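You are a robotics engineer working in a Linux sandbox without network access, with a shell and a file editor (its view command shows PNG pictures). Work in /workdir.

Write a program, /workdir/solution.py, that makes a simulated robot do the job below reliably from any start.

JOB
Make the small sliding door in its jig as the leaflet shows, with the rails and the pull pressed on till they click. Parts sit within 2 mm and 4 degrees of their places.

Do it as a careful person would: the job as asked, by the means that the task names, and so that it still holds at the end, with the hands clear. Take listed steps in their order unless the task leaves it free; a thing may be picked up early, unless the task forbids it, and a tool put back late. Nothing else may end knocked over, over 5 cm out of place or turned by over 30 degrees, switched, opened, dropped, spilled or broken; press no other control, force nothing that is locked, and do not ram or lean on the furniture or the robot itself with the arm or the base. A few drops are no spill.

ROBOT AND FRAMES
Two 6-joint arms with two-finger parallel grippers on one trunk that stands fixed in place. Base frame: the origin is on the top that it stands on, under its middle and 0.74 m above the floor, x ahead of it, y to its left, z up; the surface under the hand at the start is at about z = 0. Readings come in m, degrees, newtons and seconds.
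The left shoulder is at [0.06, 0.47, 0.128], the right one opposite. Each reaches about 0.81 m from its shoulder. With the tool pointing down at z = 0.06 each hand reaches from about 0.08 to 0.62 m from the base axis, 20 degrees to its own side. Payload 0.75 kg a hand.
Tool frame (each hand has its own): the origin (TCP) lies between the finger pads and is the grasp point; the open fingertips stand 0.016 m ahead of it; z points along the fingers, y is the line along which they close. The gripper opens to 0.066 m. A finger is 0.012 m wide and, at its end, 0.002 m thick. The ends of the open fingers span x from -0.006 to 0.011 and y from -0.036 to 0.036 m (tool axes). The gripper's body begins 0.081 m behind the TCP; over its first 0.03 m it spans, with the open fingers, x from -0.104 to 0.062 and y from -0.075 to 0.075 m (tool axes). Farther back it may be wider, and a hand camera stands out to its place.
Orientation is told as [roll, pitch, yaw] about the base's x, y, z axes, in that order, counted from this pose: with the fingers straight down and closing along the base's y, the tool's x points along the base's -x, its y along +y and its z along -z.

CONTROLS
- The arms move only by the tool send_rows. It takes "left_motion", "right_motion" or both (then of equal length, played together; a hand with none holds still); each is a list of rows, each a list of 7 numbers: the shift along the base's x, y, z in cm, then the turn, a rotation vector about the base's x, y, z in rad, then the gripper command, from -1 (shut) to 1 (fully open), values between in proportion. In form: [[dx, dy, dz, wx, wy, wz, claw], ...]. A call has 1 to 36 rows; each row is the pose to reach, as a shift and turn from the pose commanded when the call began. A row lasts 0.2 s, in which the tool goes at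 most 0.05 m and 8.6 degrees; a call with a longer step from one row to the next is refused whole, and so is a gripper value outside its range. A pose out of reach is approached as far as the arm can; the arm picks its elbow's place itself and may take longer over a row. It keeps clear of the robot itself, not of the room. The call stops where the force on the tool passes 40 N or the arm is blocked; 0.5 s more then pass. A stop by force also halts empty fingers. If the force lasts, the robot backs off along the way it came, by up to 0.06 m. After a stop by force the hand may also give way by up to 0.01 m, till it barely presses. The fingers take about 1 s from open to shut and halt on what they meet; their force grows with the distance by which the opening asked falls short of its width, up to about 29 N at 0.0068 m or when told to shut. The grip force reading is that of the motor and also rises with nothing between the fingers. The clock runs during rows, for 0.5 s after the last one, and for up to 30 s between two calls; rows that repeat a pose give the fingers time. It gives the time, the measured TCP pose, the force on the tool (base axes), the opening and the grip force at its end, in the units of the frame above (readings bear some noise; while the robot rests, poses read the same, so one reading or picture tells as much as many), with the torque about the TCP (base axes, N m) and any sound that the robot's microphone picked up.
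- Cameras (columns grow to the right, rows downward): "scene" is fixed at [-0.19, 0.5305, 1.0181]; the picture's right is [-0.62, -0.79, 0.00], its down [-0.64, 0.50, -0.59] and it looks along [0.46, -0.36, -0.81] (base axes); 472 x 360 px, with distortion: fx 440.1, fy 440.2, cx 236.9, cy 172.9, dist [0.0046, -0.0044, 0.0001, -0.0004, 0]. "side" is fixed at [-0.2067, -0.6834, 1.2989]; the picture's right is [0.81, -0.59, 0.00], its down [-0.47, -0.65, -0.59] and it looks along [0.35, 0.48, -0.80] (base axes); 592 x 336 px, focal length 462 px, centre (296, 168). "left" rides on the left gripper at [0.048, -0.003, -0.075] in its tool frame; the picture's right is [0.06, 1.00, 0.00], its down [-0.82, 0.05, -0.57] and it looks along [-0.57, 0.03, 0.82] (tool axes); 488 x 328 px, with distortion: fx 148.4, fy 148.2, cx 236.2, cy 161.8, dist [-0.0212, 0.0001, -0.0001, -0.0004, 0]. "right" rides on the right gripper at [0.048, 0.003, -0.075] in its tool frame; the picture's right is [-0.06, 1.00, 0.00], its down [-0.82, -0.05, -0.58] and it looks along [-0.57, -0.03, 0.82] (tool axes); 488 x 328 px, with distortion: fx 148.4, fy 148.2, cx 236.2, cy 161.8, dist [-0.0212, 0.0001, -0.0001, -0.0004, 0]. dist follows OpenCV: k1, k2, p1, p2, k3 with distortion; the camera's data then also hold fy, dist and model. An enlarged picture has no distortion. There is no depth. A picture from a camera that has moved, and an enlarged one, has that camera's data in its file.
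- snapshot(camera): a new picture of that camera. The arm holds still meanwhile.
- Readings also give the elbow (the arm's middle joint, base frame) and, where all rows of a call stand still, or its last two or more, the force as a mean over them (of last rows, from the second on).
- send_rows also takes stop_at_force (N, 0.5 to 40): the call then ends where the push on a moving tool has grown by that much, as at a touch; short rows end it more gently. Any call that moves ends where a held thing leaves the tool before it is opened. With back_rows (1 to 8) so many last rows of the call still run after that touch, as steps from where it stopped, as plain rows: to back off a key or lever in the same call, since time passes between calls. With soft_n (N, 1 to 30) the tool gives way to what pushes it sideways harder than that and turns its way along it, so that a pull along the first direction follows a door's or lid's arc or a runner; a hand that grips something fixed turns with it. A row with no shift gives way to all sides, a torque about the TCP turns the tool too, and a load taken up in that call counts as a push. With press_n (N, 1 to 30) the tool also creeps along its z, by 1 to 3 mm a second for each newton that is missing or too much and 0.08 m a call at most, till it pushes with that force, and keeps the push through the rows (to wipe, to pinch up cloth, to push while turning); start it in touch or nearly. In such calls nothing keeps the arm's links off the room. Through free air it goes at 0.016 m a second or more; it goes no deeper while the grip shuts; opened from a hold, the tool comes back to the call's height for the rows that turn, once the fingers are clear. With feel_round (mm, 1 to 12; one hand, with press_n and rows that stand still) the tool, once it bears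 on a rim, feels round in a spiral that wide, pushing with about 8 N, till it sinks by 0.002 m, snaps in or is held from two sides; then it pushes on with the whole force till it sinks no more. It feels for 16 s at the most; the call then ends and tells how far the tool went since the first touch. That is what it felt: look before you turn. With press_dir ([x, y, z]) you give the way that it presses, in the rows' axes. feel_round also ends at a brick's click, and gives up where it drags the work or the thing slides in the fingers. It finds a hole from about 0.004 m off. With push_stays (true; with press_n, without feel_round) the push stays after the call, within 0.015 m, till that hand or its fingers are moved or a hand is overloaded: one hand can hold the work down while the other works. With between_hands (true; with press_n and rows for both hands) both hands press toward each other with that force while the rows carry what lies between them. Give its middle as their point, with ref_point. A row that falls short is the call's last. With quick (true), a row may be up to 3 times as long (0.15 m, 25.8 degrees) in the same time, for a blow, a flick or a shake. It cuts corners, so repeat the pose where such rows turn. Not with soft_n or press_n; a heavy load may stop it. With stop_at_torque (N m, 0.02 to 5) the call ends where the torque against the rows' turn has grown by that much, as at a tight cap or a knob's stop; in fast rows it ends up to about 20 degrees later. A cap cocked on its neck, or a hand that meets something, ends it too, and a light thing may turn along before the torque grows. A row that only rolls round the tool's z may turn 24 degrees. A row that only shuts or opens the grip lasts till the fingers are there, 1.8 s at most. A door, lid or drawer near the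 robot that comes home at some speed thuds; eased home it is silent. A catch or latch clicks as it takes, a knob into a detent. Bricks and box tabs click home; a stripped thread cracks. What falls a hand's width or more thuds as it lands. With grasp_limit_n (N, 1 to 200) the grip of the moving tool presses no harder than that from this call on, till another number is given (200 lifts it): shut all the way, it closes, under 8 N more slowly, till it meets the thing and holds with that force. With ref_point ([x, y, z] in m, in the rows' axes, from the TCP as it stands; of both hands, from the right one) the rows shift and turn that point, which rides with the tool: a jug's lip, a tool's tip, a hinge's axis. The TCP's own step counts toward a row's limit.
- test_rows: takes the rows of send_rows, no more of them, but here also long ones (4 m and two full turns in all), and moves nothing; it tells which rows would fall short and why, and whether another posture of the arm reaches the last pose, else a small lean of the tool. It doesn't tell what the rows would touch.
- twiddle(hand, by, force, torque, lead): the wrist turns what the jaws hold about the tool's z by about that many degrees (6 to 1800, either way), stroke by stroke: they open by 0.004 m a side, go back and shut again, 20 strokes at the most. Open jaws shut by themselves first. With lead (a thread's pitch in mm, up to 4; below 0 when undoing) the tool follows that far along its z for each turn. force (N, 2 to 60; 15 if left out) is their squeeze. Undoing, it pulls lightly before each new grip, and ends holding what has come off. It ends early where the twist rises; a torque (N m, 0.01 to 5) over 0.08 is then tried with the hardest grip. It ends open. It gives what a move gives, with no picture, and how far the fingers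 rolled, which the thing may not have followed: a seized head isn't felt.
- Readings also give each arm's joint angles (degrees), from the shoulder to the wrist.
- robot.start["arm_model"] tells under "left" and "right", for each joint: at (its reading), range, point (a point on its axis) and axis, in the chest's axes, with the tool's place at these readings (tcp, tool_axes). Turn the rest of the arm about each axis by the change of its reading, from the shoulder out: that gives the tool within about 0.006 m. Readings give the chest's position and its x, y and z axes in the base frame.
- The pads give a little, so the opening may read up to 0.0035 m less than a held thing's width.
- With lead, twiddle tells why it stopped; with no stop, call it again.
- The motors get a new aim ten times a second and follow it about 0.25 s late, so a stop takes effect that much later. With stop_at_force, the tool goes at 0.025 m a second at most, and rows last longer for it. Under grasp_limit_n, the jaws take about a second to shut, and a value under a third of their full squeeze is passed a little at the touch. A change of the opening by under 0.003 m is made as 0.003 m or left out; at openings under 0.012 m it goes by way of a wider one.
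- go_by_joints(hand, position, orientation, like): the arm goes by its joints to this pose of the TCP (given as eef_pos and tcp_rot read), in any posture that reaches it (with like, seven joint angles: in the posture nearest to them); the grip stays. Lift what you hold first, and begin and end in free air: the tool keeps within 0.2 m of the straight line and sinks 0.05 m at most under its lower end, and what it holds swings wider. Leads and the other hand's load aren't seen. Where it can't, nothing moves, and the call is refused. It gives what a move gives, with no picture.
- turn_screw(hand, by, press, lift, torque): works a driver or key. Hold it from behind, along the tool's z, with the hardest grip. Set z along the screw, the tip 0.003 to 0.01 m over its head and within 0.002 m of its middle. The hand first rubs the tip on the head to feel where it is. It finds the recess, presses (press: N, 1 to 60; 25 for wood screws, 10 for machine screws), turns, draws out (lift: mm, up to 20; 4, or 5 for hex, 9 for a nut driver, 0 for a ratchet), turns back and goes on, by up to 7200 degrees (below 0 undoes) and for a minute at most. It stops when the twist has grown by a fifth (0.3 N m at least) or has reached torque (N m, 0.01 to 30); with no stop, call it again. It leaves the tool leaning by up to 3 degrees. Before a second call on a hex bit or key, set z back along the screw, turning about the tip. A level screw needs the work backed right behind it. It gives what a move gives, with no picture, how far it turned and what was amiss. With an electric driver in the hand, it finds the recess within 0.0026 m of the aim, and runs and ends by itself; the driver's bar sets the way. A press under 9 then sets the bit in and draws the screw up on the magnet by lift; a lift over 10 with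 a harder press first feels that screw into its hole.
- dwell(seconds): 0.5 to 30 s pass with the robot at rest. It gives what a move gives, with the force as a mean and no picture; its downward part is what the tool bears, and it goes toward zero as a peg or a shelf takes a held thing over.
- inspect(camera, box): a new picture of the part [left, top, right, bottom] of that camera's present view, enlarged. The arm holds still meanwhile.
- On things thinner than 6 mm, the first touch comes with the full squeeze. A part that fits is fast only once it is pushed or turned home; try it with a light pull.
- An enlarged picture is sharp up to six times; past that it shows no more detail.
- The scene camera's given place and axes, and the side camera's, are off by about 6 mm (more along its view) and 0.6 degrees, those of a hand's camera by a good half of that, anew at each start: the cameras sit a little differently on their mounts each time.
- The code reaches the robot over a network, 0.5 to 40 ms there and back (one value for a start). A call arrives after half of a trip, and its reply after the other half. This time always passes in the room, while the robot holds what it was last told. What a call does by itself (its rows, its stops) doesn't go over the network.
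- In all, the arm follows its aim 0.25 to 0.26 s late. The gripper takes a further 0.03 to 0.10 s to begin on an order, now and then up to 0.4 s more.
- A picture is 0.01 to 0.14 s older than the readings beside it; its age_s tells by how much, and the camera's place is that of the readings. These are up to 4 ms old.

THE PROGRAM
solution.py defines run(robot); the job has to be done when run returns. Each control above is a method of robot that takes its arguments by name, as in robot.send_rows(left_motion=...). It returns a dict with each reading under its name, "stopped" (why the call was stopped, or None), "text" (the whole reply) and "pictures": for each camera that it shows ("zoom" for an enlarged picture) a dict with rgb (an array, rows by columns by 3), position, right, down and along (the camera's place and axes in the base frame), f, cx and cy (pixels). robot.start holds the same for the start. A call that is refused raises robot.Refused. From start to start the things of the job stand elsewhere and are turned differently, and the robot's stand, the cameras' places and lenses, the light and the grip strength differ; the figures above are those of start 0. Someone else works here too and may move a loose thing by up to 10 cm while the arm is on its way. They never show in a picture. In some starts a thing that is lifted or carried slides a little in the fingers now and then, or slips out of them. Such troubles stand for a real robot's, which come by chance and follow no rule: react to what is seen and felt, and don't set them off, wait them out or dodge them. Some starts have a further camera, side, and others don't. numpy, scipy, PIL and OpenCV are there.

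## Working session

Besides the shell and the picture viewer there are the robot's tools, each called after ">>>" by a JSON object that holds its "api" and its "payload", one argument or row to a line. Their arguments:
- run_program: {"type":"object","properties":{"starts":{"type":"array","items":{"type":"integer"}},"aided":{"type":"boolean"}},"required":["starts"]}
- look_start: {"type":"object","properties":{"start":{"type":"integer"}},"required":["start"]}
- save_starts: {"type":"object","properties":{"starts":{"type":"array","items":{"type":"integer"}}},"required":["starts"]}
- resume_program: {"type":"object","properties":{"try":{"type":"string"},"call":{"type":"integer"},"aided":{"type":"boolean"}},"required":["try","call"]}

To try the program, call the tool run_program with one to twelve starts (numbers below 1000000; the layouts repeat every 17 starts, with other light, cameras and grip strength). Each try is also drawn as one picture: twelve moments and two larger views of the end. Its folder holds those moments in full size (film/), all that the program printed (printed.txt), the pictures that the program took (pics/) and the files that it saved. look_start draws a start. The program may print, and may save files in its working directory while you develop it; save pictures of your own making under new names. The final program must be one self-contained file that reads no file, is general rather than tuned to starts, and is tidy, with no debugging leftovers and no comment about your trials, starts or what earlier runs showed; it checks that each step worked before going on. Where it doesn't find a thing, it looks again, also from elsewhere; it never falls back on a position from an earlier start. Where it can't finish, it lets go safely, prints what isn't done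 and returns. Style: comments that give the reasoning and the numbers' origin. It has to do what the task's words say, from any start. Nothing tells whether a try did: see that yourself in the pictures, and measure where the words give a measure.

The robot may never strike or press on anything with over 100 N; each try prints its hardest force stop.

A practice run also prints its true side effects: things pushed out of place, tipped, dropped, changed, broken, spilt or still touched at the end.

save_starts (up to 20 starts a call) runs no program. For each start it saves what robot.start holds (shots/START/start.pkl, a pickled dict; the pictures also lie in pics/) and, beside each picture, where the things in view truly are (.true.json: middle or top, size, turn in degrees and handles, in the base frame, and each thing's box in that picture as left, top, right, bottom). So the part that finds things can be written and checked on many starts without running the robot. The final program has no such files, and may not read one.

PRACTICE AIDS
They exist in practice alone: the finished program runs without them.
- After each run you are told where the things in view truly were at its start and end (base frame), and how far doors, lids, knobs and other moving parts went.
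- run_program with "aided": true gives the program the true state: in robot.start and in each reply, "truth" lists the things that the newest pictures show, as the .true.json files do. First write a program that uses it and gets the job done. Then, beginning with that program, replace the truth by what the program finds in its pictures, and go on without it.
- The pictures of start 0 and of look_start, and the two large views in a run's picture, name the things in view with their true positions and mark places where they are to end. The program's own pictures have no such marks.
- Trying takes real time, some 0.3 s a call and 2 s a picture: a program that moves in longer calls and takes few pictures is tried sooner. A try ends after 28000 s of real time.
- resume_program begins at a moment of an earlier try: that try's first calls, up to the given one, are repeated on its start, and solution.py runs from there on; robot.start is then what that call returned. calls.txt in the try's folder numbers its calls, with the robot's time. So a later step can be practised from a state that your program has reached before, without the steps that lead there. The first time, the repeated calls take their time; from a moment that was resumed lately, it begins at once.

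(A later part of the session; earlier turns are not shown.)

```bash
cd /workdir/dev; cat p2_shapes.py
```

```text
# ---------------------------------------------------------------- the things of the job
# All sizes are in metres, measured on the parts. The door's frame lies on the table under the core's middle,
# x along the door toward the pull's hole. A part's frame lies in the middle of its underside, x along it.

JIG = np.array([0.166, 0.0878, 0.013])  # half length, half width, top
CORE = np.array([0.150, 0.0718, 0.018])
POCKET_GAP = 2 * MM  # the dark joint between the jig's top and the core
RECESS_Z = 0.014
HOLE_X, HOLE_R = 0.0951, 0.0124
PEG_HEIGHT = 7 * MM

# Colour mixes for Edge. Gloss on black is grey, so "not black" rewards colourfulness as well as light.
RED, GREEN = (1, 0, 0, 0, 0), (0, 1, 0, 0, 0)
NOT_BLACK = (0, 0, 0, 1, -0.5)
NOT_BRASS = (1, -1.3, 0.9, 0, 0)
WOOD, NOT_WOOD = (1, 0, -1, 0, 0), (-0.3, 0, 1, 0, 0)


def circle():
    angle = np.linspace(0, 2 * np.pi, 200)
    return np.c_[np.cos(angle), np.sin(angle), 0 * angle]


def sides(size):
    """Name, outward normal and points of the four upper edges of a block (half length, half width, top)."""
    for axis, name in enumerate(("end", "side")):
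        for sign in (-1, 1):
            out, along = sign * np.eye(3)[axis], np.eye(3)[1 - axis] * size
            middle = (out + (0, 0, 1)) * size
            yield name, out, line(middle - along, middle + along)


class Rail:
    period = np.pi  # it fits either way round
    opening = 0.042
    tip_z = 2.5 * MM  # height of the fingertips over the underside in the grip
    rest_z = 0.0

    def __init__(self, name, length, peg):
        self.name, self.size, self.peg = name, np.array([length / 2, 0.010, 0.012]), peg

    def edges(self, eye):
        """The outline only: black faces can't be told from each other."""
        return [Edge(name, points - (0, 0, self.size[2] * ((eye - points[0]) @ out > 0)), out, NOT_BLACK, 0.1)
                for name, out, points in sides(self.size)]

    @staticmethod
    def likeness(r, g, b):
        return np.minimum((0.8 - np.maximum(r, g)) / 0.3, (0.7 - np.abs(b - r)) / 0.3)


class Strip:
    period = 2 * np.pi
    opening = 0.066
    tip_z = -3 * MM
    rest_z = 0.016  # it waits on a block
    size = np.array([0.1345, 0.028, 0.004])

    def __init__(self, name, mix, notch_side):
        self.name, self.mix, self.notch_side = name, mix, notch_side

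    def edges(self, eye):
        found = []
        for name, out, points in sides(self.size):
            pieces = [points]
            if out[1] == self.notch_side:
                pieces = [points[points[:, 0] < HOLE_X - 0.016], points[points[:, 0] > HOLE_X + 0.016]]
            found += [Edge(name, piece, -out, self.mix, 0.1) for piece in pieces]
        return found

    def likeness(self, r, g, b):
        return (self.mix[0] * r + self.mix[1] * g + self.mix[2] * b - 0.15) / 0.3


class Pull:
    name = "pull"
    period = 0  # round
    opening = 0.060
    tip_z = 7 * MM
    rest_z = 0.0
    size = np.array([0.020, 0.020, 0.0145])
    boss = 0.011  # the length of the plug under the flange

    def edges(self, eye):
        out = circle()
        rim = out * self.size + (0, 0, self.size[2])
        rim[np.sum((eye - rim) * out, 1) > 0, 2] = self.boss
        return [Edge("side", rim[i:i + 50], out[i:i + 50], NOT_BRASS, 0.08) for i in range(0, 200, 50)]

    @staticmethod
    def likeness(r, g, b):
        return np.minimum((g - b) / (g + 0.15) / 0.35, (g / (r + 0.02) - 0.55) / 0.15)


BLUE_STRIP, RED_STRIP = Strip("blue strip", (-1, 0, 1, 0, 0), -1), Strip("red strip", (1, -1, 0, 0, 0), 1)
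LONG_RAIL, SHORT_RAIL = Rail("long rail", 0.300, 0.110), Rail("short rail", 0.103, 0.032)
PULL = Pull()
KINDS = (BLUE_STRIP, RED_STRIP, LONG_RAIL, SHORT_RAIL, PULL)


def bulk(kind, T, margin):
    """The box round a part at pose T."""
    return T @ flat(0, 0, kind.size[2] / 2), kind.size * (1, 1, 0.5) + margin


def door_edges(eye):
    """The edges of the jig and the bare core. The core's flanks are black, the jig's are shaded wood."""
    found = [Edge("hole", circle() * HOLE_R + (HOLE_X, 0, RECESS_Z), circle(), GREEN, 0.06)]
    for _, out, top in sides(JIG):
        if (eye - top[0]) @ out > 0:
            found += [Edge("jig", top, -out, RED, 0.08), Edge("jig", top * (1, 1, 0), out, NOT_WOOD, 0.1)]
        else:
            found.append(Edge("jig", top, -out, WOOD, 0.08))
    for _, out, top in sides(CORE):
        found.append(Edge("core", top, -out, GREEN, 0.06))
        if (eye - top[0]) @ out > 0:
            found.append(Edge("core", top + out * POCKET_GAP - (0, 0, CORE[2] - JIG[2]), out, RED, 0.15))
    return found


# ---------------------------------------------------------------- finding things on the table

class TableMap:
    """The table from above, pieced together from pictures; colours are relative to the table's own."""

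    CELL = 3 * MM
    LOW, HIGH = np.array([-0.06, -0.63]), np.array([0.66, 0.63])  # the table top

    def __init__(self, views):
        x, y = (np.arange(low, high, self.CELL) for low, high in zip(self.LOW, self.HIGH))
        points = np.stack(np.meshgrid(x, y, [RECESS_Z]), -1)[:, :, 0].astype(np.float32)
        total, weights = 0.0, 1e-9
        for picture, camera in views:
            seen = carry(inv(camera), points)
            shown, colours = picture.shows(seen), picture.colours(picture.project(seen))
            weight = shown / np.sum(seen ** 2, -1) ** 2  # near views are sharper and less slanted
            colours = np.log(np.maximum(colours, 10))  # so that gloss in one view doesn't outweigh the others
            total, weights = total + weight[..., None] * (colours - np.median(colours[shown], 0)), weights + weight
        self.colours = np.exp(np.moveaxis(total, -1, 0) / weights)

    def parts(self, kind):
        """Poses, best first, of rectangles that look like this kind of part all along and unlike it all round."""
        def score(bands, a, b):
            around = 1.5 * np.maximum(*bands(3, 2 * b + 6, a + 4, 1)) + np.maximum(*bands(1.6 * a, 3, b + 3.5, 0))
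            return np.minimum(*bands(0.9 * a, 1.6 * b, a / 2, 1)) - 0.7 * around

        return self.search(np.clip(kind.likeness(*self.colours), 0, 1), kind.size, score, 0.25)

    def jigs(self):
        """Glare can make the core as light as the table, but the jig's frame stays more orange than either."""
        def score(bands, a, b):
            frame = [*bands(5, 2 * b, a - 2, 1), *bands(2 * a, 5, b - 2, 0)]
            return np.mean(frame, 0) + np.min(frame, 0)

        red, _, blue = self.colours
        orange = np.clip(1 - blue / (red + 0.01), -0.2, 0.3) * (red > 0.7)
        return self.search(np.clip((orange - cv2.blur(orange, (21, 21))) / 0.06, -0.3, 1), JIG, score, 0.2)

    def leaflet(self):
        """The outline of the largest patch of paper white, which is colder than the table."""
        red, green, blue = self.colours
        white = ((blue - red > 0.2) & (red > 0.85) & (green > 0.95)).astype(np.uint8)
        white = cv2.morphologyEx(white, cv2.MORPH_OPEN, np.ones((3, 3)))
        patches = cv2.findContours(white, cv2.RETR_EXTERNAL, cv2.CHAIN_APPROX_SIMPLE)[0]
        hulls = sorted(map(cv2.convexHull, patches), key=cv2.contourArea)[-1:]
        return [(self.LOW + self.CELL * hull).astype(np.float32) for hull in hulls]

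    def search(self, image, size, score, least):
        """The peaks of a score over place and yaw; bands() gives it the means of a pair of opposite patches."""
        def bands(length, width, offset, axis):
            mean = cv2.blur(turned, (int(length) | 1, int(width) | 1))
            return np.roll(mean, round(offset), axis), np.roll(mean, -round(offset), axis)

        a, b = size[:2] / self.CELL
        shape, span = image.shape[::-1], int(np.hypot(*image.shape))
        best, best_yaw = np.zeros(image.shape), np.zeros(image.shape)
        for yaw in np.linspace(0, np.pi, int(min(60, 2 * a)), endpoint=False):
            turn = cv2.getRotationMatrix2D((shape[0] / 2, shape[1] / 2), yaw / DEG, 1)
            turn[:, 2] += (span - np.array(shape)) / 2
            turned = cv2.warpAffine(image.astype(np.float32), turn, (span, span))
            scores = cv2.warpAffine(score(bands, a, b), turn, shape, flags=cv2.WARP_INVERSE_MAP)
            best_yaw[scores > best] = yaw
            best = np.maximum(best, scores)
        found = []
        while best.max() > least and len(found) < 5:
            row, col = np.unravel_index(best.argmax(), best.shape)
            yaw = best_yaw[row, col]
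            found.append((best[row, col], flat(*(self.LOW + self.CELL * np.array([col, row])), 0, yaw)))
            covered = cv2.boxPoints(((float(col), float(row)), (3 * a, 3 * b), float(yaw / DEG)))
            cv2.fillPoly(best, [covered.astype(np.int32)], 0)
        return found
```

```bash
cd /workdir/dev; cat p3_belief.py p4_arm.py
```

```text
# ---------------------------------------------------------------- what is believed about the arms and the things

class Belief:
    """A Kalman filter over named blocks of six numbers."""

    def __init__(self):
        self.mean, self.cov = {}, np.zeros((0, 0))

    def span(self, name):
        first = 6 * list(self.mean).index(name)
        return slice(first, first + 6)

    def renew(self, name, cov, keep=0.0):
        """Forgets a block, all but the share `keep`, and gives it the spread cov instead."""
        if name not in self.mean:
            self.mean[name], self.cov = np.zeros(6), np.pad(self.cov, (0, 6))
        span = self.span(name)
        self.mean[name] = self.mean[name] * keep
        self.cov[span] *= keep
        self.cov[:, span] *= keep
        self.loosen(name, (1 - keep ** 2) * cov)

    def loosen(self, name, cov):
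        self.cov[self.span(name), self.span(name)] += cov

    def slopes(self, function, names):
        """How the pose function(mean) moves, in its own frame, with each number."""
        back, out = inv(function(self.mean)), np.zeros((6, len(self.cov)))
        for name in names:
            moved = np.array([back @ function({**self.mean, name: self.mean[name] + 1e-6 * d}) for d in np.eye(6)])
            out[:, self.span(name)] = moved[:, (0, 1, 2, 2, 0, 1), (3, 3, 3, 1, 2, 0)].T * 1e6
        return out

    def predict(self, function, names):
        slopes = self.slopes(function, names)
        return function(self.mean), slopes @ self.cov @ slopes.T + spread(0.01, 0.01)

    def update(self, function, names, fit):
        """Takes in a fit of the pose function(mean); repeated, because the first corrections are degrees large."""
        before = now = np.concatenate(list(self.mean.values()))
        basis, slope = np.linalg.qr(fit.slope)
        for _ in range(3):
            rows = slope @ self.slopes(function, names)
            miss = basis.T @ fit.miss - slope @ to_vec(inv(fit.T) @ function(self.mean)) + rows @ (now - before)
            gain = self.cov @ rows.T @ np.linalg.inv(rows @ self.cov @ rows.T + np.eye(6))
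            now = before + gain @ miss
            self.mean = dict(zip(self.mean, now.reshape(-1, 6)))
        rest = np.eye(len(now)) - gain @ rows
        self.cov = rest @ self.cov @ rest.T + gain @ gain.T


class Chain:
    """One arm's kinematics from robot.start["arm_model"]; its third entry is no joint."""

    JOINTS = [0, 1, 3, 4, 5, 6]

    def __init__(self, model, chest):
        self.axes, self.points, at = (np.array(model[key])[self.JOINTS] for key in ("axis", "point", "at"))
        self.at, self.chest = at * DEG, pose(chest)
        self.tool = pose(model["tcp"], Rotation.from_matrix(np.transpose(model["tool_axes"])).as_rotvec())
        self.shoulder = self.points[1] + chest

    def links(self, angles):
        links = [self.chest]
        for axis, point, angle in zip(self.axes, self.points, angles - self.at):
            turn = pose(turn=axis * angle)
            turn[:3, 3] = point - turn[:3, :3] @ point
            links.append(links[-1] @ turn)
        return np.array(links[1:])

    def forward(self, angles):
        return self.links(angles)[-1] @ self.tool

    def jacobian(self, angles):
        links = self.links(angles)
        axes = np.einsum("jab,jb->ja", links[:, :3, :3], self.axes)
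        points = np.einsum("jab,jb->ja", links[:, :3, :3], self.points) + links[:, :3, 3]
        return np.c_[np.cross(axes, (links[-1] @ self.tool)[:3, 3] - points), axes].T

    def bearing(self, T):
        return np.arctan2(*(carry(T, WRIST) - self.shoulder)[1::-1])

    def roll(self, T):
        """About the last joint's angle for a tool that points down."""
        return wrap(heading_of(T) - self.bearing(T))

    def stretch(self, T):
        return np.linalg.norm(carry(T, WRIST) - self.shoulder)

    def inverse(self, goal):
        angles = np.array([-self.bearing(goal), 0, 90 * DEG, 0, 90 * DEG, self.roll(goal)])
        for _ in range(12):
            J = self.jacobian(angles)
            step = np.linalg.solve(J.T @ J + 1e-4 * np.eye(6), J.T @ gap(goal, self.forward(angles)))
            angles = angles + step / max(1, 2 * np.abs(step).max())
        return angles


# The hand in its tool frame. A hand's heading is the way that its camera looks, the tool's -x.
DOWN = np.diag([-1.0, 1, -1, 1])  # the tool pointing down with heading 0
WRIST = np.array([0, 0, -0.2])
TIP = np.array([2.7, 0, 16]) * MM  # between the fingertips
# Corners of a finger, y counted from its pad: tip front, tip back, tip outside, up the outside, up the back.
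FINGER = np.array([[7.67, 0, 16.2], [-2.17, -0.1, 16], [7.68, 1.93, 16.18], [17.03, 22.03, -30.23],
                   [-26.73, 6.76, -51.71]]) * MM
FULL_OPENING = 0.066


def heading_of(T):
    return np.arctan2(-T[0, 1], T[1, 1])


def hand_pose(tip, heading, lean=0.0):
    """The tool with its fingertips at a point; a lean above 0 swings the hand over toward its heading."""
    return flat(*tip, heading) @ pose(turn=(0, lean, 0)) @ DOWN @ pose(-TIP)


def finger_edges(opening):
    front, back, outside, up_outside, up_back = FINGER
    lines = [(front, back, (0, -1, 0)), (outside, 0.2 * outside + 0.8 * up_outside, (0, 1, 1)),
             (back, 0.2 * back + 0.8 * up_back, (0, -1, 0))]
    return [Edge("finger", (line(a, b) + (0, opening / 2, 0)) * mirror, np.multiply(side, mirror), NOT_BLACK, 0.2)
            for mirror in ((1, 1, 1), (1, -1, 1)) for a, b, side in lines]


def blank_fingers(picture, mount, opening):
    outline = np.r_[FINGER[[3, 2, 0, 1, 4]], [[-0.03, 0.007, -0.085], [0.02, 0.06, -0.075], [0.017, 0.15, -0.03]]]
    for mirror in ((1, 1, 1), (1, -1, 1)):
        uv = picture.project(carry(inv(mount), (outline + (0, opening / 2, 0)) * mirror)).round().astype(np.int32)
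        cv2.fillPoly(picture.blind, [uv], 1)
        cv2.polylines(picture.blind, [uv], True, 1, int(3 + 0.025 * picture.f[0]))


class Posture:
    """An arm's readings at one moment, and where its tool and camera then truly were."""

    def __init__(self, side, chain, reply):
        self.side, self.chain = side, chain
        turn = Rotation.from_euler("xyz", reply[side + "_tcp_rot"], degrees=True).as_rotvec()
        self.read = pose(reply[side + "_eef_pos"], turn) @ DOWN
        self.angles = np.array(reply[side + "_joint angles"])[Chain.JOINTS] * DEG
        self.opening, self.force = reply[side + "_width"], np.array(reply[side + "_wrist_force"])
        self.rounding = inv(chain.forward(self.angles)) @ self.read
        self.levers = chain.jacobian(self.angles)[2]  # a joint sags in proportion to the weight's lever on it

    def tool(self, mean):
        angles = self.angles + mean[self.side, "joints"] + mean[self.side, "sag"] * self.levers
        true = self.chain.forward(angles) @ self.rounding
        return from_vec(mean[self.side, "stand"]) @ true @ from_vec(mean[self.side, "play"])

    def camera(self, mean):
        return self.tool(mean) @ self.chain.mount @ from_vec(mean[self.side, "mount"])


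# ---------------------------------------------------------------- moving an arm

FULL_STRETCH = 0.597  # from shoulder to wrist; the straight arm gives 0.606
TRAVEL_Z = 0.088  # of the TCP: clears the finished door by 4 cm, less the centimetre that the arm may hang low
PLAY = spread(0.7, 0.2)  # the part of the tool's error that changes from posture to posture


class Trouble(Exception):
    """A step didn't go as planned."""


class Arm:
    """One arm. Goals are true poses; `aim` is the commanded pose, in the terms of the readings."""

    def __init__(self, robot, side, belief):
        self.robot, self.side, self.belief = robot, side, belief
        self.chain = Chain(robot.start["arm_model"][side], robot.start["chest position"])
        self.sign = np.sign(self.chain.shoulder[1])
        self.now = Posture(side, self.chain, robot.start)
        self.chain.mount = inv(self.now.read) @ Picture(robot.start["pictures"][side]).given
        self.aim, self.claw, self.clicks, self.parked = self.now.read, 1.0, 0, False
        # The readings are some degrees off. Constant offsets of the joints, most at the wrist, explain nearly all.
        about_shoulder = adjoint(pose(self.chain.shoulder))
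        doubts = {"joints": np.diag((np.array([0.8, 1, 1, 2.5, 2, 3]) * DEG) ** 2), "sag": np.eye(6) * (1.5 * DEG) ** 2,
                  "stand": about_shoulder @ spread(2.5, 0.3) @ about_shoulder.T, "play": PLAY,
                  "mount": spread([2.5, 2.5, 5], 0.35)}
        self.names = [(side, name) for name in doubts]
        for name, cov in zip(self.names, doubts.values()):
            belief.renew(name, cov)

    @property
    def tool(self):
        return self.now.tool(self.belief.mean)

    @property
    def camera(self):
        return self.now.camera(self.belief.mean)

    def rows(self, path):
        return {self.side + "_motion": [[*map(float, gap(T, self.aim) * (100, 100, 100, 1, 1, 1)), self.claw] for T in path]}

    def send(self, path, **options):
        """Plays a list of aims; tells whether the call ran to its end."""
        reply = self.robot.send_rows(**self.rows(path), **options)
        before, self.now = self.now, Posture(self.side, self.chain, reply)
        self.aim = self.now.read if reply["stopped"] or "out of reach" in reply["text"] else path[-1]
        self.parked = False
        self.clicks += "click" in reply["text"].lower()
        travel = np.linalg.norm(self.now.angles - before.angles)
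        self.belief.renew((self.side, "play"), PLAY, keep=np.exp(-travel / (60 * DEG)))
        return not reply["stopped"]

    def grip(self, opening):
        self.claw = float(2 * opening / FULL_OPENING - 1)
        self.send([self.aim] * 3)

    def reachable(self, goal):
        """The goal, drawn in toward the shoulder as far as need be."""
        arm = carry(goal, WRIST) - self.chain.shoulder
        share = np.sqrt(FULL_STRETCH ** 2 - arm[2] ** 2) / np.linalg.norm(arm[:2])
        return shifted(goal, arm * (1, 1, 0) * min(0, share - 1))

    def aim_for(self, goal):
        mean = self.belief.mean
        angles = self.chain.inverse(inv(from_vec(mean[self.side, "stand"])) @ self.reachable(goal))
        sag = mean[self.side, "sag"] * self.chain.jacobian(angles)[2]
        return self.chain.forward(angles - mean[self.side, "joints"] - sag)

    def way(self, start, end, step, turn_step):
        """Aims along a straight line, turning the way round that the last joint allows."""
        turn = sum(sign * (self.chain.bearing(T) + self.chain.roll(T)) for sign, T in ((1, end), (-1, start)))
        shift, tilt = np.split(gap(shifted(end, 0, (0, 0, -turn)), start), 2)
        count = int(max(np.linalg.norm(shift) / step, (abs(turn) + np.linalg.norm(tilt)) / turn_step)) + 1
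        shares = np.r_[np.arange(0.5, count) / count, 1]
        return [shifted(shifted(start, s * shift, s * tilt), 0, (0, 0, s * turn)) for s in shares]

    def allows(self, goal):
        """Whether the robot would let the tool come down to this goal."""
        end = self.aim_for(goal)
        path = self.way(self.aim, self.aim_for(raised(goal, 0.06)), 1.0, 60 * DEG) + [end]
        reply = self.robot.test_rows(**self.rows(path))
        note('test', n=len(path), reply=str(reply)[:400])  #DEV
        return f"row {len(path)}:" not in reply["text"]

    def move(self, goal, step=0.03):
        """Goes straight to a goal in free air and comes to rest."""
        path = self.way(self.aim, self.aim_for(goal), step, 7 * DEG)
        for first in range(0, len(path), 24):
            piece = path[first:first + 24]
            if not self.send(piece + piece[-1:]):
                raise Trouble(f"the {self.side} arm was stopped on its way")
        # The aim is only reckoned, so it is drawn toward the reading; that keeps errors from adding up.
        self.aim = shifted(self.aim, *np.split(0.25 * gap(self.now.read, self.aim), 2))

    def rise(self, height=TRAVEL_Z):
        if self.tool[2, 3] < height - 0.02:
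            self.move(raised(self.tool, height - self.tool[2, 3]), step=0.015)

    def travel(self, goal):
        """Up, across, and down to the goal."""
        self.rise()
        self.move(raised(goal, max(0, TRAVEL_Z - goal[2, 3])))
        if goal[2, 3] < TRAVEL_Z:
            self.move(goal, step=0.01)

    def park(self):
        if not self.parked:
            self.travel(hand_pose((0.30, self.chain.shoulder[1], 0.25), 0))
            self.parked = True

    def nudge(self, step, point=np.eye(4), rows=1):
        """Shifts and turns the aim about a frame that rides with the tool."""
        step = np.asarray(step, float)
        return self.send([shifted(self.aim @ point, *np.split(step * (i + 1) / rows, 2)) @ inv(point)
                          for i in range(rows)])

    def steer(self, goal, point=np.eye(4), within=0.5 * MM):
        """Eases a frame that rides with the tool down to its goal; tells whether it got there.

        The joints stick until the aim is some millimetres ahead, so each step adds a share of what is missing.
        """
        sunk = []
        for _ in range(60):
            miss = gap(goal, self.tool @ point)
            aside = np.linalg.norm(miss * (1, 1, 0, 0.02, 0.02, 0.1))
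            note('steer', miss=miss * U, F=self.now.force, lag=gap(self.now.read, self.aim) * U)  #DEV
            if aside < within and miss[2] > -0.6 * MM:
                return True
            step = np.clip(miss * (0.7, 0.7, 0.5, 0.4, 0.4, 0.6), -LIMIT, LIMIT)
            sunk.append((self.aim[2, 3], self.now.read[2, 3]))
            if any(aim - sunk[-1][0] > 7 * MM and got - sunk[-1][1] < 1.2 * MM for aim, got in sunk):
                return False
            if not self.nudge(step, point):
                return False
        return False

    def picture(self, box=None):
        if box is None:
            picture = Picture(self.robot.snapshot(camera=self.side)["pictures"][self.side])
        else:
            picture = Picture(self.robot.inspect(camera=self.side, box=box)["pictures"]["zoom"])
        blank_fingers(picture, inv(self.tool) @ self.camera, self.now.opening)
        return picture

    def find_fingers(self):
        """Learns how the camera sits on the hand."""
        def seen(mean):
            return inv(self.now.camera(mean)) @ self.now.tool(mean)

        picture = self.picture([110, 100, 370, 275])
        picture.blind[:] = 0
        fit = Fit(picture, lambda eye: (finger_edges(self.now.opening), {}), *self.belief.predict(seen, self.names))
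        if fit.share > 0.6:
            self.belief.update(seen, self.names, fit)
        return fit.share > 0.6


LIMIT = np.array([3 * MM, 3 * MM, 3 * MM, DEG, DEG, DEG])
```

```bash
cd /workdir/dev; cat p5_job.py rec2.py; cat v.py; cat ../L
```

```text
# ---------------------------------------------------------------- the job

STEPS = [(BLUE_STRIP, [flat(0, 0.0282, RECESS_Z)]),
         (RED_STRIP, [flat(0, -0.0282, RECESS_Z)]),
         (LONG_RAIL, [flat(0, y, CORE[2]) for y in (-0.0618, 0.0618)]),
         (SHORT_RAIL, [flat(x, 0, CORE[2], np.pi / 2) for x in (-0.140, 0.140)]),
         (PULL, [flat(HOLE_X, 0, CORE[2] - PULL.boss)])]
OVERVIEWS = [(0.25, 0.08, 0.30, 0, 0), (0.30, 0.15, 0.28, 90, 0), (0.32, 0.50, 0.30, 90, 0), (0.24, 0.30, 0.27, 0, 18),
             (0.30, 0.30, 0.30, 0, -20)]
HAND_BALLS = np.array([[0, -0.055, -0.095], [0, 0.055, -0.095], [-0.08, 0, -0.1], [0.035, 0, -0.09],
                       [0, -0.03, -0.04], [0, 0.03, -0.04]])
NEAR_BOX = [114, 0, 358, 164]


class Part:
    def __init__(self, belief, kind, T, cov):
        self.belief, self.kind = belief, kind
        self.rest(T, cov)

    def rest(self, T, cov, holder=None):
        self.anchor, self.holder = T, holder
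        self.belief.renew("part", cov)

    def where(self, mean):
        T = self.anchor @ from_vec(mean["part"])
        return self.holder.now.tool(mean) @ T if self.holder else T

    @property
    def pose(self):
        return self.where(self.belief.mean)

    @property
    def held(self):
        return self.anchor @ from_vec(self.belief.mean["part"])


class Job:
    def __init__(self, robot):
        self.belief = Belief()
        self.arms = [Arm(robot, side, self.belief) for side in ("right", "left")]
        self.anchor, self.fitted, self.seen = None, [], {}

    def door_at(self, mean):
        return self.anchor @ from_vec(mean["door"])

    @property
    def door(self):
        return self.door_at(self.belief.mean)

    def use(self, arm):
        for other in self.arms:
            if other is not arm:
                other.park()

    def see(self, arm, picture, where, model, share, hits):
        def seen(mean):
            return inv(arm.now.camera(mean)) @ where(mean)

        names = arm.names + [name for name in ("door", "part") if name in self.belief.mean]
        expected, cov = self.belief.predict(seen, names)
        fit = Fit(picture, model, expected, 2 * cov)
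        good = fit.share >= share and fit.hits >= hits
        note('fit', fit=fit, what=where.__name__, good=good, share=fit.share, hits=fit.hits, d=to_vec(inv(expected) @ fit.T) * U, found=fit.found)  #DEV
        if good:
            self.belief.update(seen, names, fit)
        return fit if good else None

    def see_door(self, arm, picture, part=None):
        def model(eye):
            edges, boxes = door_edges(eye), {}
            for number, (kind, place) in enumerate(self.fitted):
                boxes[str(number)] = bulk(kind, place, 0.5 * MM)
                edges += [edge.moved(place, str(number)) for edge in kind.edges(carry(inv(place), eye))]
            if part:
                boxes["part"] = bulk(part.kind, inv(self.door) @ part.pose, 1.5 * MM)
            return edges, boxes

        return self.see(arm, picture, self.door_at, model, 0.45, 12)

    def see_part(self, arm, picture, part):
        def model(eye):
            return part.kind.edges(eye), {number: bulk(kind, inv(part.pose) @ self.door @ place, 0.5 * MM)
                                          for number, (kind, place) in enumerate(self.fitted) if isinstance(kind, Rail)}

        return self.see(arm, picture, part.where, model, 0.6, 6)

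    def find_door(self, arm, picture):
        for _, T in TableMap([(picture, arm.camera)]).jigs()[:2]:
            fits = [Fit(picture, lambda eye: (door_edges(eye), {}), inv(arm.camera) @ T @ flat(0, 0, 0, turn),
                        spread([6, 6, 12], 3)) for turn in (0, np.pi)]
            fit = max(fits, key=lambda fit: fit.found.get("hole", (0, 0))[0])
            if fit.share > 0.45 and fit.hits > 50 and fit.found.get("hole", (0, 0))[0] >= 3:
                T = arm.camera @ fit.T
                self.anchor = flat(*T[:2, 3], 0, yaw_of(T))
                self.belief.renew("door", spread([50, 50, 0], [0, 0, 10]))
                self.belief.update(lambda mean: inv(arm.now.camera(mean)) @ self.door_at(mean), arm.names + ["door"], fit)
                return

    def survey(self):
        views = []
        for arm in self.arms:
            self.use(arm)
            for number, (x, y, z, heading, lean) in enumerate(OVERVIEWS):
                arm.travel(hand_pose((x, y * arm.sign, z), -heading * DEG * arm.sign, lean * DEG))
                if number in (0, 3):
                    arm.find_fingers()
                picture = arm.picture()
                if self.anchor is None:
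                    self.find_door(arm, picture)
                else:
                    self.see_door(arm, picture)
                views.append((picture, arm.now))
        if self.anchor is None:
            raise Trouble("the jig wasn't found")
        table = TableMap([(picture, posture.camera(self.belief.mean)) for picture, posture in views])
        self.leaflet = table.leaflet()
        for kind in KINDS:
            self.seen[kind] = [raised(T, kind.rest_z) for score, T in table.parts(kind)
                               if score > 0.45 and self.from_leaflet(T[:3, 3]) > 0]
            note('seen', kind=kind.name, at=[to_vec(T) * U for T in self.seen[kind]])  #DEV

    def from_leaflet(self, point):
        foot = (float(point[0] - 0.65 * point[2]), float(point[1]))
        return min([-cv2.pointPolygonTest(outline, foot, True) for outline in self.leaflet], default=1.0)

    def room(self, tool):
        balls = carry(tool, HAND_BALLS)
        mast = np.linalg.norm(balls[:, :2], axis=1) - np.where(balls[:, 2] < 0.08, 0.05, 0.03)
        bases = [np.linalg.norm(balls[:, :2] - arm.chain.shoulder[:2], axis=1).min() - 0.085 for arm in self.arms]
        return min(*mast, *bases, *map(self.from_leaflet, balls)) - 0.03

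    def strain(self, arm, tool, stretch):
        over = (arm.chain.stretch(tool) - stretch) / 0.02, (abs(arm.chain.roll(tool)) - 140 * DEG) / (20 * DEG), \
            (0.025 - self.room(tool)) / 0.02
        return 3 * np.sum(np.maximum(over, 0) ** 3)

    def plan(self, kind, T, places):
        """The cheapest (cost, arm, grip, goal, direct) for a part at pose T."""
        turns = np.arange(0, 2 * np.pi, kind.period or np.pi / 4)
        best_back = 0.05 if kind is LONG_RAIL else 0
        options = []
        for heading in np.arange(0, 2 * np.pi, np.pi if kind.period else np.pi / 4):
            for back in (best_back + np.array([0, -15, 15, -30, 30]) * MM if kind.period else [0]):
                for lean in np.array([0, -15, 15, -30, 30]) * DEG:
                    grip = flat(0, 0, 0, heading) @ hand_pose((-back, 0, kind.tip_z), 0, lean)
                    for arm in self.arms:
                        cost = self.strain(arm, T @ grip, 0.575) + abs(back - best_back) / 0.03 + abs(lean) / (20 * DEG)
                        goals = [(place, True) for place in places if lean == 0]
                        if not isinstance(kind, Strip):
                            goals.append((flat(np.clip(inv(self.door)[0, 3], -0.06, 0.045), 0, CORE[2]), False))
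                        for place, direct in goals if cost < 30 else []:
                            for turn in turns:
                                goal = place @ flat(0, 0, 0, turn)
                                tool = self.door @ goal @ grip
                                swing = abs(arm.chain.roll(tool) - arm.chain.roll(T @ grip)) + abs(arm.chain.roll(tool))
                                options.append((cost + self.strain(arm, tool, 0.563 if direct else 0.575) + 0.1 * swing + 4 * (not direct),
                                                arm, grip, goal, direct))
        for option in sorted(options, key=lambda option: option[0])[:40]:
            if option[1].allows(T @ option[2]):
                return option
        raise Trouble(f"the {kind.name} lies out of reach")

    def view(self, arm, part, grip):
        """Looks at a part from above the end that the camera will be over."""
        heading = heading_of(part.pose @ grip)
        back = max(0, part.kind.size[0] - 0.06)
        tip = part.pose[:3, 3] - back * np.array([np.cos(heading), np.sin(heading), 0]) + (0, 0, 0.085)
        arm.travel(hand_pose(tip, heading))

    def pick(self, arm, part, grip):
        kind = part.kind
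        arm.move(part.pose @ raised(grip, 0.04), step=0.01)
        if not self.see_part(arm, arm.picture(), part):
            raise Trouble(f"the {kind.name} has moved")
        arm.grip(kind.opening)
        arm.steer(part.pose @ raised(grip, 0.016), within=1.5 * MM)
        arm.steer(part.pose @ grip, within=1.5 * MM)
        held = inv(arm.tool) @ part.pose
        arm.grip(0)
        note('gripped', w=arm.now.opening, miss=to_vec(grip @ held) * U)  #DEV
        along, _, up, _, pitch, _ = to_vec(grip @ held)
        held = inv(grip) @ pose((along, 0, up), (0, pitch, 0)) if kind.period else held
        about_tips = adjoint(pose(carry(inv(held), TIP)))
        part.rest(held, about_tips @ spread([1.5, 1, 1], [1, 1, 0.5]) @ about_tips.T, arm)
        self.see_part(arm, arm.picture(), part)
        note('held', d=to_vec(grip @ part.held) * U)  #DEV
        arm.rise()
        self.check_grip(arm, part, arm.picture())
        note('held', d=to_vec(grip @ part.held) * U)  #DEV

    def check_grip(self, arm, part, picture):
        about_tips = adjoint(pose(carry(inv(part.held), TIP)))
        for slack in (spread([0.5, 0.1, 0.3], [0.3, 0.7, 0.1]), spread([5, 0.5, 3], [2, 6, 0.5])):
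            self.belief.loosen("part", about_tips @ slack @ about_tips.T)
            if self.see_part(arm, picture, part):
                return
        raise Trouble(f"the {part.kind.name} isn't in the fingers as it should be")

    def sight(self, arm, part):
        picture = arm.picture()
        self.check_grip(arm, part, picture)
        self.see_door(arm, picture, part)
        picture = arm.picture(NEAR_BOX if part.kind.size[0] > 0.1 else [114, 40, 358, 204])
        self.see_part(arm, picture, part)
        self.see_door(arm, picture, part)

    def where_on_door(self, part, goal):
        return to_vec(inv(self.door @ goal) @ part.pose) * U

    def put(self, arm, part, goal, direct):
        kind = part.kind
        first = 0 if not direct else {BLUE_STRIP: 0.007, RED_STRIP: 0.007, LONG_RAIL: 0.007, SHORT_RAIL: 0.012, PULL: 0.011}[kind]
        arm.travel(self.door @ raised(goal, first + 0.05) @ inv(part.held))
        self.sight(arm, part)
        arm.move(self.door @ raised(goal, first + 0.022) @ inv(part.held), step=0.008)
        arm.steer(self.door @ raised(goal, first + 0.008), part.held, 1.5 * MM)
        self.sight(arm, part)
        arm.steer(self.door @ raised(goal, first + 0.002), part.held, 0.4 * MM)
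        self.sight(arm, part)
        note('hover', d=self.where_on_door(part, goal))  #DEV
        depth = 0.007 if isinstance(kind, Strip) else 0.004 if kind is PULL and direct else 0
        arm.steer(self.door @ raised(goal, depth), part.held, 1.5 * MM)
        self.sight(arm, part)
        note('down', d=self.where_on_door(part, goal), clicks=arm.clicks)  #DEV
        part.rest(self.door @ raised(goal, 0.001), spread([2, 2, 2], [3, 1.5, 1]))
        arm.grip(min(FULL_OPENING, 2 * kind.size[1] + 0.012))
        arm.rise()
        arm.grip(FULL_OPENING)

    def press(self, point, headings):
        _, arm, tool = min(((self.strain(arm, tool, 0.5) + 0.1 * abs(arm.chain.roll(tool)), arm, tool) for arm in self.arms
                            for tool in (hand_pose(point, heading) for heading in headings)), key=lambda option: option[0])
        self.use(arm)
        arm.travel(raised(tool, 0.06))
        self.see_door(arm, arm.picture())
        arm.grip(0)
        arm.move(raised(tool, 0.025), step=0.008)
        arm.steer(raised(tool, 0.009), within=MM)
        arm.steer(raised(tool, -0.015))
        for _ in range(12):
            miss = gap(tool, arm.tool)
            inward = arm.chain.shoulder[:2] - tool[:2, 3]
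            inward /= np.linalg.norm(inward)
            note('press', miss=miss * U, F=arm.now.force, lag=gap(arm.now.read, arm.aim) * U, clicks=arm.clicks)  #DEV
            if arm.now.force[2] > 32 or not arm.nudge([*(0.7 * miss[:2] + 0.9 * MM * inward), -3 * MM, *(0.4 * miss[3:])], rows=2):
                break
        arm.move(raised(tool, 0.06), step=0.01)
        arm.grip(FULL_OPENING)
        return arm

    def review(self, arm, part, goal):
        picture = arm.picture()
        self.see_door(arm, picture, part)
        self.see_part(arm, picture, part)
        picture = arm.picture([114, 10, 358, 174])
        self.see_door(arm, picture, part)
        self.see_part(arm, picture, part)
        note('lies', kind=part.kind.name, d=self.where_on_door(part, goal))  #DEV

    def install(self, kind, places):
        if kind.period > 4:
            self.seen[kind] = [T @ flat(0, 0, 0, np.pi * (T[1, 0] < 0)) for T in self.seen[kind]]
        plans = [self.plan(kind, T, places) for T in self.seen[kind][:len(places)]]
        number = int(np.argmin([plan[0] for plan in plans]))
        part = Part(self.belief, kind, self.seen[kind].pop(number), spread([10, 8, 0.3], [0.2, 0.2, 4]))
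        for _ in range(2):
            cost, arm, grip, goal, direct = self.plan(kind, part.pose, places)
            note('plan', kind=kind.name, cost=cost, arm=arm.side, grip=to_vec(grip @ DOWN) * U, goal=to_vec(goal) * U, direct=direct)  #DEV
            self.use(arm)
            self.view(arm, part, grip)
            if not self.see_part(arm, arm.picture(), part):
                raise Trouble(f"the {kind.name} isn't where it was")
            self.pick(arm, part, grip)
            self.put(arm, part, goal, direct)
            self.view(arm, part, grip)
            self.review(arm, part, goal)
            if direct:
                break
        places[:] = [place for place in places if np.linalg.norm((place - goal)[:3, 3]) > MM]
        if not isinstance(kind, Strip):
            T = self.door @ goal
            points = [carry(T, (x, 0, kind.size[2])) for x in ((-kind.peg, kind.peg) if kind.period else (0,))]
            for point in sorted(points, key=lambda p: np.linalg.norm(p - arm.chain.shoulder)):
                arm = self.press(point, yaw_of(T) + np.array([0, np.pi]))
                part.rest(self.door @ raised(goal, 0.001), spread([2, 2, 2], [3, 1.5, 1]))
                self.review(arm, part, goal)
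        self.fitted.append((kind, goal))


def run(robot):
    job = Job(robot)
    try:
        job.survey()
        for kind, places in STEPS:
            places = list(places)
            while places:
                job.install(kind, places)
    except Trouble as trouble:
        print(trouble)
    for arm in job.arms:
        arm.park()


import pickle as _pk, time as _tm
U = np.r_[[1000] * 3, [57.2958] * 3]
np.set_printoptions(precision=1, suppress=True, linewidth=250, floatmode='fixed')
_S = dict(call=0, pic=0, t=0)
_log = open('log.txt', 'w'); _f = open('log.pkl', 'wb')
def _fmt(v):
    if isinstance(v, np.ndarray): return '[' + ' '.join(f'{x:.1f}' for x in v.ravel()) + ']'
    if isinstance(v, (float, np.floating)): return f'{v:.4g}'
    if isinstance(v, dict): return '{' + ' '.join(f'{k}:{_fmt(x)}' for k, x in sorted(v.items())) + '}'
    if isinstance(v, (list, tuple)): return '/'.join(map(_fmt, v))
    return str(v)
def note(name, fit=None, **kw):
    if fit is not None and hasattr(fit, 'probes'):
        _pk.dump(('note:fit', dict(pic=_S['pic'], uv=fit.picture.project(carry(fit.T, fit.probes.points)), hit=fit.hit), None), _f)
    print(f"c{_S['call']} p{_S['pic']} t{_S['t']:.0f} {name}", *(f'{k}={_fmt(v)}' for k, v in kw.items()), file=_log, flush=True)
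class _Rec:
    def __init__(s, robot):
        s._r = robot; s.start = robot.start; s.Refused = robot.Refused; s._put('start', {}, robot.start)
    def _put(s, name, kw, r):
        if isinstance(r, dict):
            r = dict(r); r['pictures'] = {c: {**p, 'rgb': cv2.imencode('.png', p['rgb'], [cv2.IMWRITE_PNG_COMPRESSION, 1])[1].tobytes()} for c, p in (r.get('pictures') or {}).items()}
        _pk.dump((name, kw, r), _f); _f.flush()
    def __getattr__(s, name):
        f = getattr(s._r, name)
        def call(**kw):
            _S['call'] += 1
            try: r = f(**kw)
            except s.Refused as e:
                s._put(name, kw, str(e)); note('REFUSED', why=str(e)); raise
            _S['pic'] += name in ('snapshot', 'inspect'); _S['t'] = r.get('time', _S['t'])
            s._put(name, kw, r)
            if name == 'send_rows':
                odd = [l for l in r['text'].split('\n') if l and not l.startswith(('left_', 'right_', 'chest', 'time', 'truth')) and 'joints allow' not in l]
                if odd or r['stopped']: note('TEXT', text=' | '.join(odd)[:300])
            return r
        return call
_run = run
def run(robot):
    _run(_Rec(robot)); note('end', cpu=_tm.process_time())
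"""python v.py RUN pics... : pictures with the fits drawn in"""
import sys
from logs import *
def pics(run):
    P={};i=0
    for n,k,r in load(run):
        if n in('snapshot','inspect'): i+=1;P[i]=[list(r['pictures'].values())[0]['rgb'],[]]
        if n=='note:fit': P[k['pic']][1].append(k)
    return P
def drawn(P,i,s=1.2,dots=True):
    im=cv2.resize(P[i][0],None,fx=s,fy=s,interpolation=cv2.INTER_CUBIC)
    for k in P[i][1]*dots:
        for q,h in zip(k['uv'],k['hit']): cv2.circle(im,tuple((((q+.5)*s-.5)*16).astype(int).tolist()),18,(0,255,0) if h else (255,0,255),-1,cv2.LINE_AA,4)
    cv2.putText(im,str(i),(5,im.shape[0]-8),0,.6,(255,255,0),1,cv2.LINE_AA);return im
if __name__=='__main__':
    import os
    if os.path.exists('/tmp/m0.png'): os.remove('/tmp/m0.png')
    ims=[];s=1.1;dots=True;cols=3
    for a in sys.argv[1:]:
        if a.startswith('s='): s=float(a[2:])
        elif a.startswith('c='): cols=int(a[2:])
        elif a=='raw': dots=False
        elif '_' in a: P=pics('/workdir/runs/'+a.replace('_','_start'))
        else: ims.append(drawn(P,int(a),s,dots))
    show(ims,cols)
#!/bin/bash
# L run [pattern-to-drop]
grep -Ev "${2:- steer | fit .*good=True| seen | test }" /workdir/runs/${1/_/_start}/log.txt | cut -c1-${W:-190}
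```

View /workdir/start0/pics/000_scene.png

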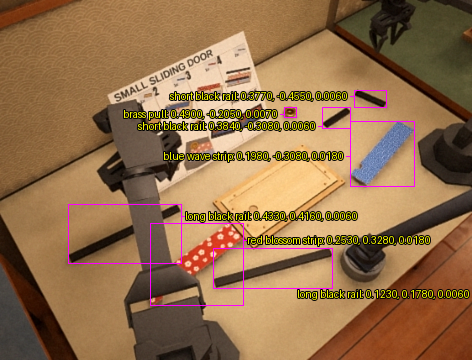

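```bash
cd /workdir; ls runs; ls runs/010_start7; W=200 ./L 010_7 | head -70; cat dev/logs.py dev/lay.py
```

```text
002_start7
003_start7
004_start7
005_start11
005_start2
005_start3
005_start7
006_start17
006_start18
006_start21
006_start22
006_start23
006_start25
006_start26
006_start27
006_start29
006_start30
006_start31
006_start33
007_start7
008_start2
008_start3
008_start7
009_start11
009_start7
010_start11
010_start7
011_start2
011_start3
011_start7
calls.txt
film
film.png
log.pkl
log.txt
pics
printed.txt
solution.py
c28 p14 t40 plan kind=blue strip cost=0.7616 arm=right grip=[-12.3 0.0 13.0 0.0 0.0 0.0] goal=[0.0 28.2 14.0 0.0 0.0 0.0] direct=True
c53 p16 t66 gripped w=0.055 miss=[0.7 -0.5 0.4 0.0 -0.0 -0.2]
c54 p17 t66 held d=[0.6 -0.2 0.4 1.6 -0.3 -0.2]
c56 p18 t68 held d=[-0.4 -0.1 0.7 0.6 -0.5 -0.3]
c108 p24 t107 hover d=[-0.4 -0.7 7.2 -0.2 -0.7 0.0]
c110 p26 t107 down d=[-0.8 -0.6 7.3 -0.3 -0.7 0.0] clicks=0
c116 p28 t114 lies kind=blue strip d=[0.6 -1.2 0.7 0.2 0.1 -0.1]
c118 p28 t114 plan kind=red strip cost=0.1357 arm=left grip=[-2.7 0.0 13.0 0.0 0.0 180.0] goal=[0.0 -28.2 14.0 0.0 0.0 0.0] direct=True
c141 p30 t139 gripped w=0.055 miss=[-0.0 0.1 -0.3 -0.1 0.0 -0.1]
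c142 p31 t139 held d=[0.9 0.1 -0.1 -0.2 0.4 -0.1]
c144 p32 t142 fit what=where good=False share=0.4627 hits=31 d=[-0.1 -0.1 0.7 1.8 -0.0 -0.0] found={end:4/6 side:27/61}
c144 p32 t142 fit what=where good=False share=0.4627 hits=31 d=[-0.0 -0.2 1.0 2.4 -0.1 0.0] found={end:5/6 side:26/61}
c145 p32 t145 end cpu=5.43
import pickle,cv2,numpy as np,glob
def load(d):
    if not d.startswith('/') and not d.startswith('runs'): d=glob.glob(f'/workdir/runs/{d}*')[0]
    f=open(glob.glob(d+'/**/log.pkl',recursive=True)[0],'rb'); out=[]
    while True:
        try: n,k,r=pickle.load(f)
        except Exception: break
        if isinstance(r,dict):
            for p in r['pictures'].values(): p['rgb']=cv2.imdecode(np.frombuffer(p['rgb'],np.uint8),1)
        out.append((n,k,r))
    return out
def show(ims,cols=3,scale=1,out='/tmp/m0.png'):
    if scale!=1: ims=[cv2.resize(i,None,fx=scale,fy=scale,interpolation=cv2.INTER_CUBIC if scale>1 else cv2.INTER_AREA) for i in ims]
    H=max(i.shape[0] for i in ims);W=max(i.shape[1] for i in ims)
    cols=min(cols,len(ims))
    m=np.zeros((H*((len(ims)+cols-1)//cols),W*cols,3),np.uint8)
    for j,i in enumerate(ims):
        if i.ndim==2: i=np.dstack([i]*3)
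        m[j//cols*H:j//cols*H+i.shape[0],j%cols*W:j%cols*W+i.shape[1]]=i
    cv2.imwrite(out,m[...,::-1])
def draw(f,img=None,scale=2):
    from p1_vision import carry
    if img is None: img=cv2.resize(f.picture.rgb.astype(np.uint8),None,fx=scale,fy=scale,interpolation=cv2.INTER_CUBIC)
    if not hasattr(f,'probes'): return img
    uv=f.picture.project(carry(f.T,f.probes.points))
    for q,h in zip(uv,f.hit): cv2.circle(img,tuple((((q+.5)*scale-.5)*16).astype(int).tolist()),20,(0,255,0) if h else (255,0,255),-1,cv2.LINE_AA,4)
    return img
def rays(p,uv):
    K=np.array([[p.f[0],0,p.centre[0]],[0,p.f[1],p.centre[1]],[0,0,1]])
    q=cv2.undistortPointsIter(np.array(uv,float).reshape(-1,1,2),K,p.dist,None,None,(3,30,1e-9)).reshape(-1,2)
    return np.c_[q,np.ones(len(q))]
def lm(res,x,n=10,h=1e-6,verbose=False):
    lam=1e-4;r=res(x)
    for it in range(n):
        J=np.array([(res(x+h*e)-r)/h for e in np.eye(len(x))]).T;H=J.T@J;g=J.T@r
        for k in range(12):
            d=-np.linalg.solve(H+lam*np.diag(np.diag(H)+1e-9),g);r2=res(x+d)
            if r2@r2<r@r: lam/=10;break
            lam*=10
        else: break
        done=r@r-r2@r2<1e-4*(r@r);x,r=x+d,r2
        if verbose: print(it,r@r/2,lam)
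        if done: break
    class S: pass
    s=S();s.x=x;s.fun=r;s.cost=r@r/2;s.H=H;return s
import json,glob,pickle,numpy as np,cv2
from logs import show
def things(s):
    seen={}
    for f in glob.glob(f'/workdir/shots/{s%17}/pics/*.true.json'):
        for t in json.load(open(f))['things']: seen[(t['name'],tuple(t['centre']))]=t
    return list(seen.values())
if __name__=='__main__':
    d=pickle.load(open('/workdir/shots/0/start.pkl','rb'))
    for k,v in d['arm_model']['left'].items(): print(k,v)
    print(d['arm_model'].keys(), d.keys())
    ims=[]
    for s in range(17):
        d=pickle.load(open(f'/workdir/shots/{s}/start.pkl','rb'))
        print(s,[ (c,p['position'].round(2).tolist(),round(p['f'])) for c,p in d['pictures'].items() if c in('scene','side')],d['pictures']['left']['f'],d['pictures']['left']['rgb'].shape[:2],d['arm_model']['left']['point'][0],np.round(d['left_eef_pos'],2),np.round(d['right_eef_pos'],2))
        im=np.full((270,400,3),225,np.uint8)
        P=lambda x,y:(int(200-y*330),int(250-x*330))
        cv2.circle(im,P(0,0),17,(90,90,90),-1)
        for y in(-.47,.47): cv2.circle(im,P(.04,y),20,(90,90,90),-1);cv2.circle(im,P(.04,y),int(.6*330),(0,160,0),1)
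        for t in things(s):
            a=np.radians(t['yaw']);R=np.array([[np.cos(a),-np.sin(a)],[np.sin(a),np.cos(a)]])
            c=np.array([[1,1],[1,-1],[-1,-1],[-1,1]])*np.array(t['size'][:2])/2@R.T+t['centre'][:2]
            col={'red':(220,0,0),'blu':(0,0,220),'lon':(0,0,0),'sho':(0,0,0),'bra':(200,150,0)}.get(t['name'][:3])
            pts=np.array([P(*q) for q in c],np.int32)
            cv2.fillPoly(im,[pts],col) if col else cv2.polylines(im,[pts],True,(120,80,40),1)
        cv2.putText(im,str(s),(5,20),0,.6,(0,0,0),1);cv2.rectangle(im,(0,0),(399,269),(0,0,0),1);ims.append(im)
    show(ims,4)
```

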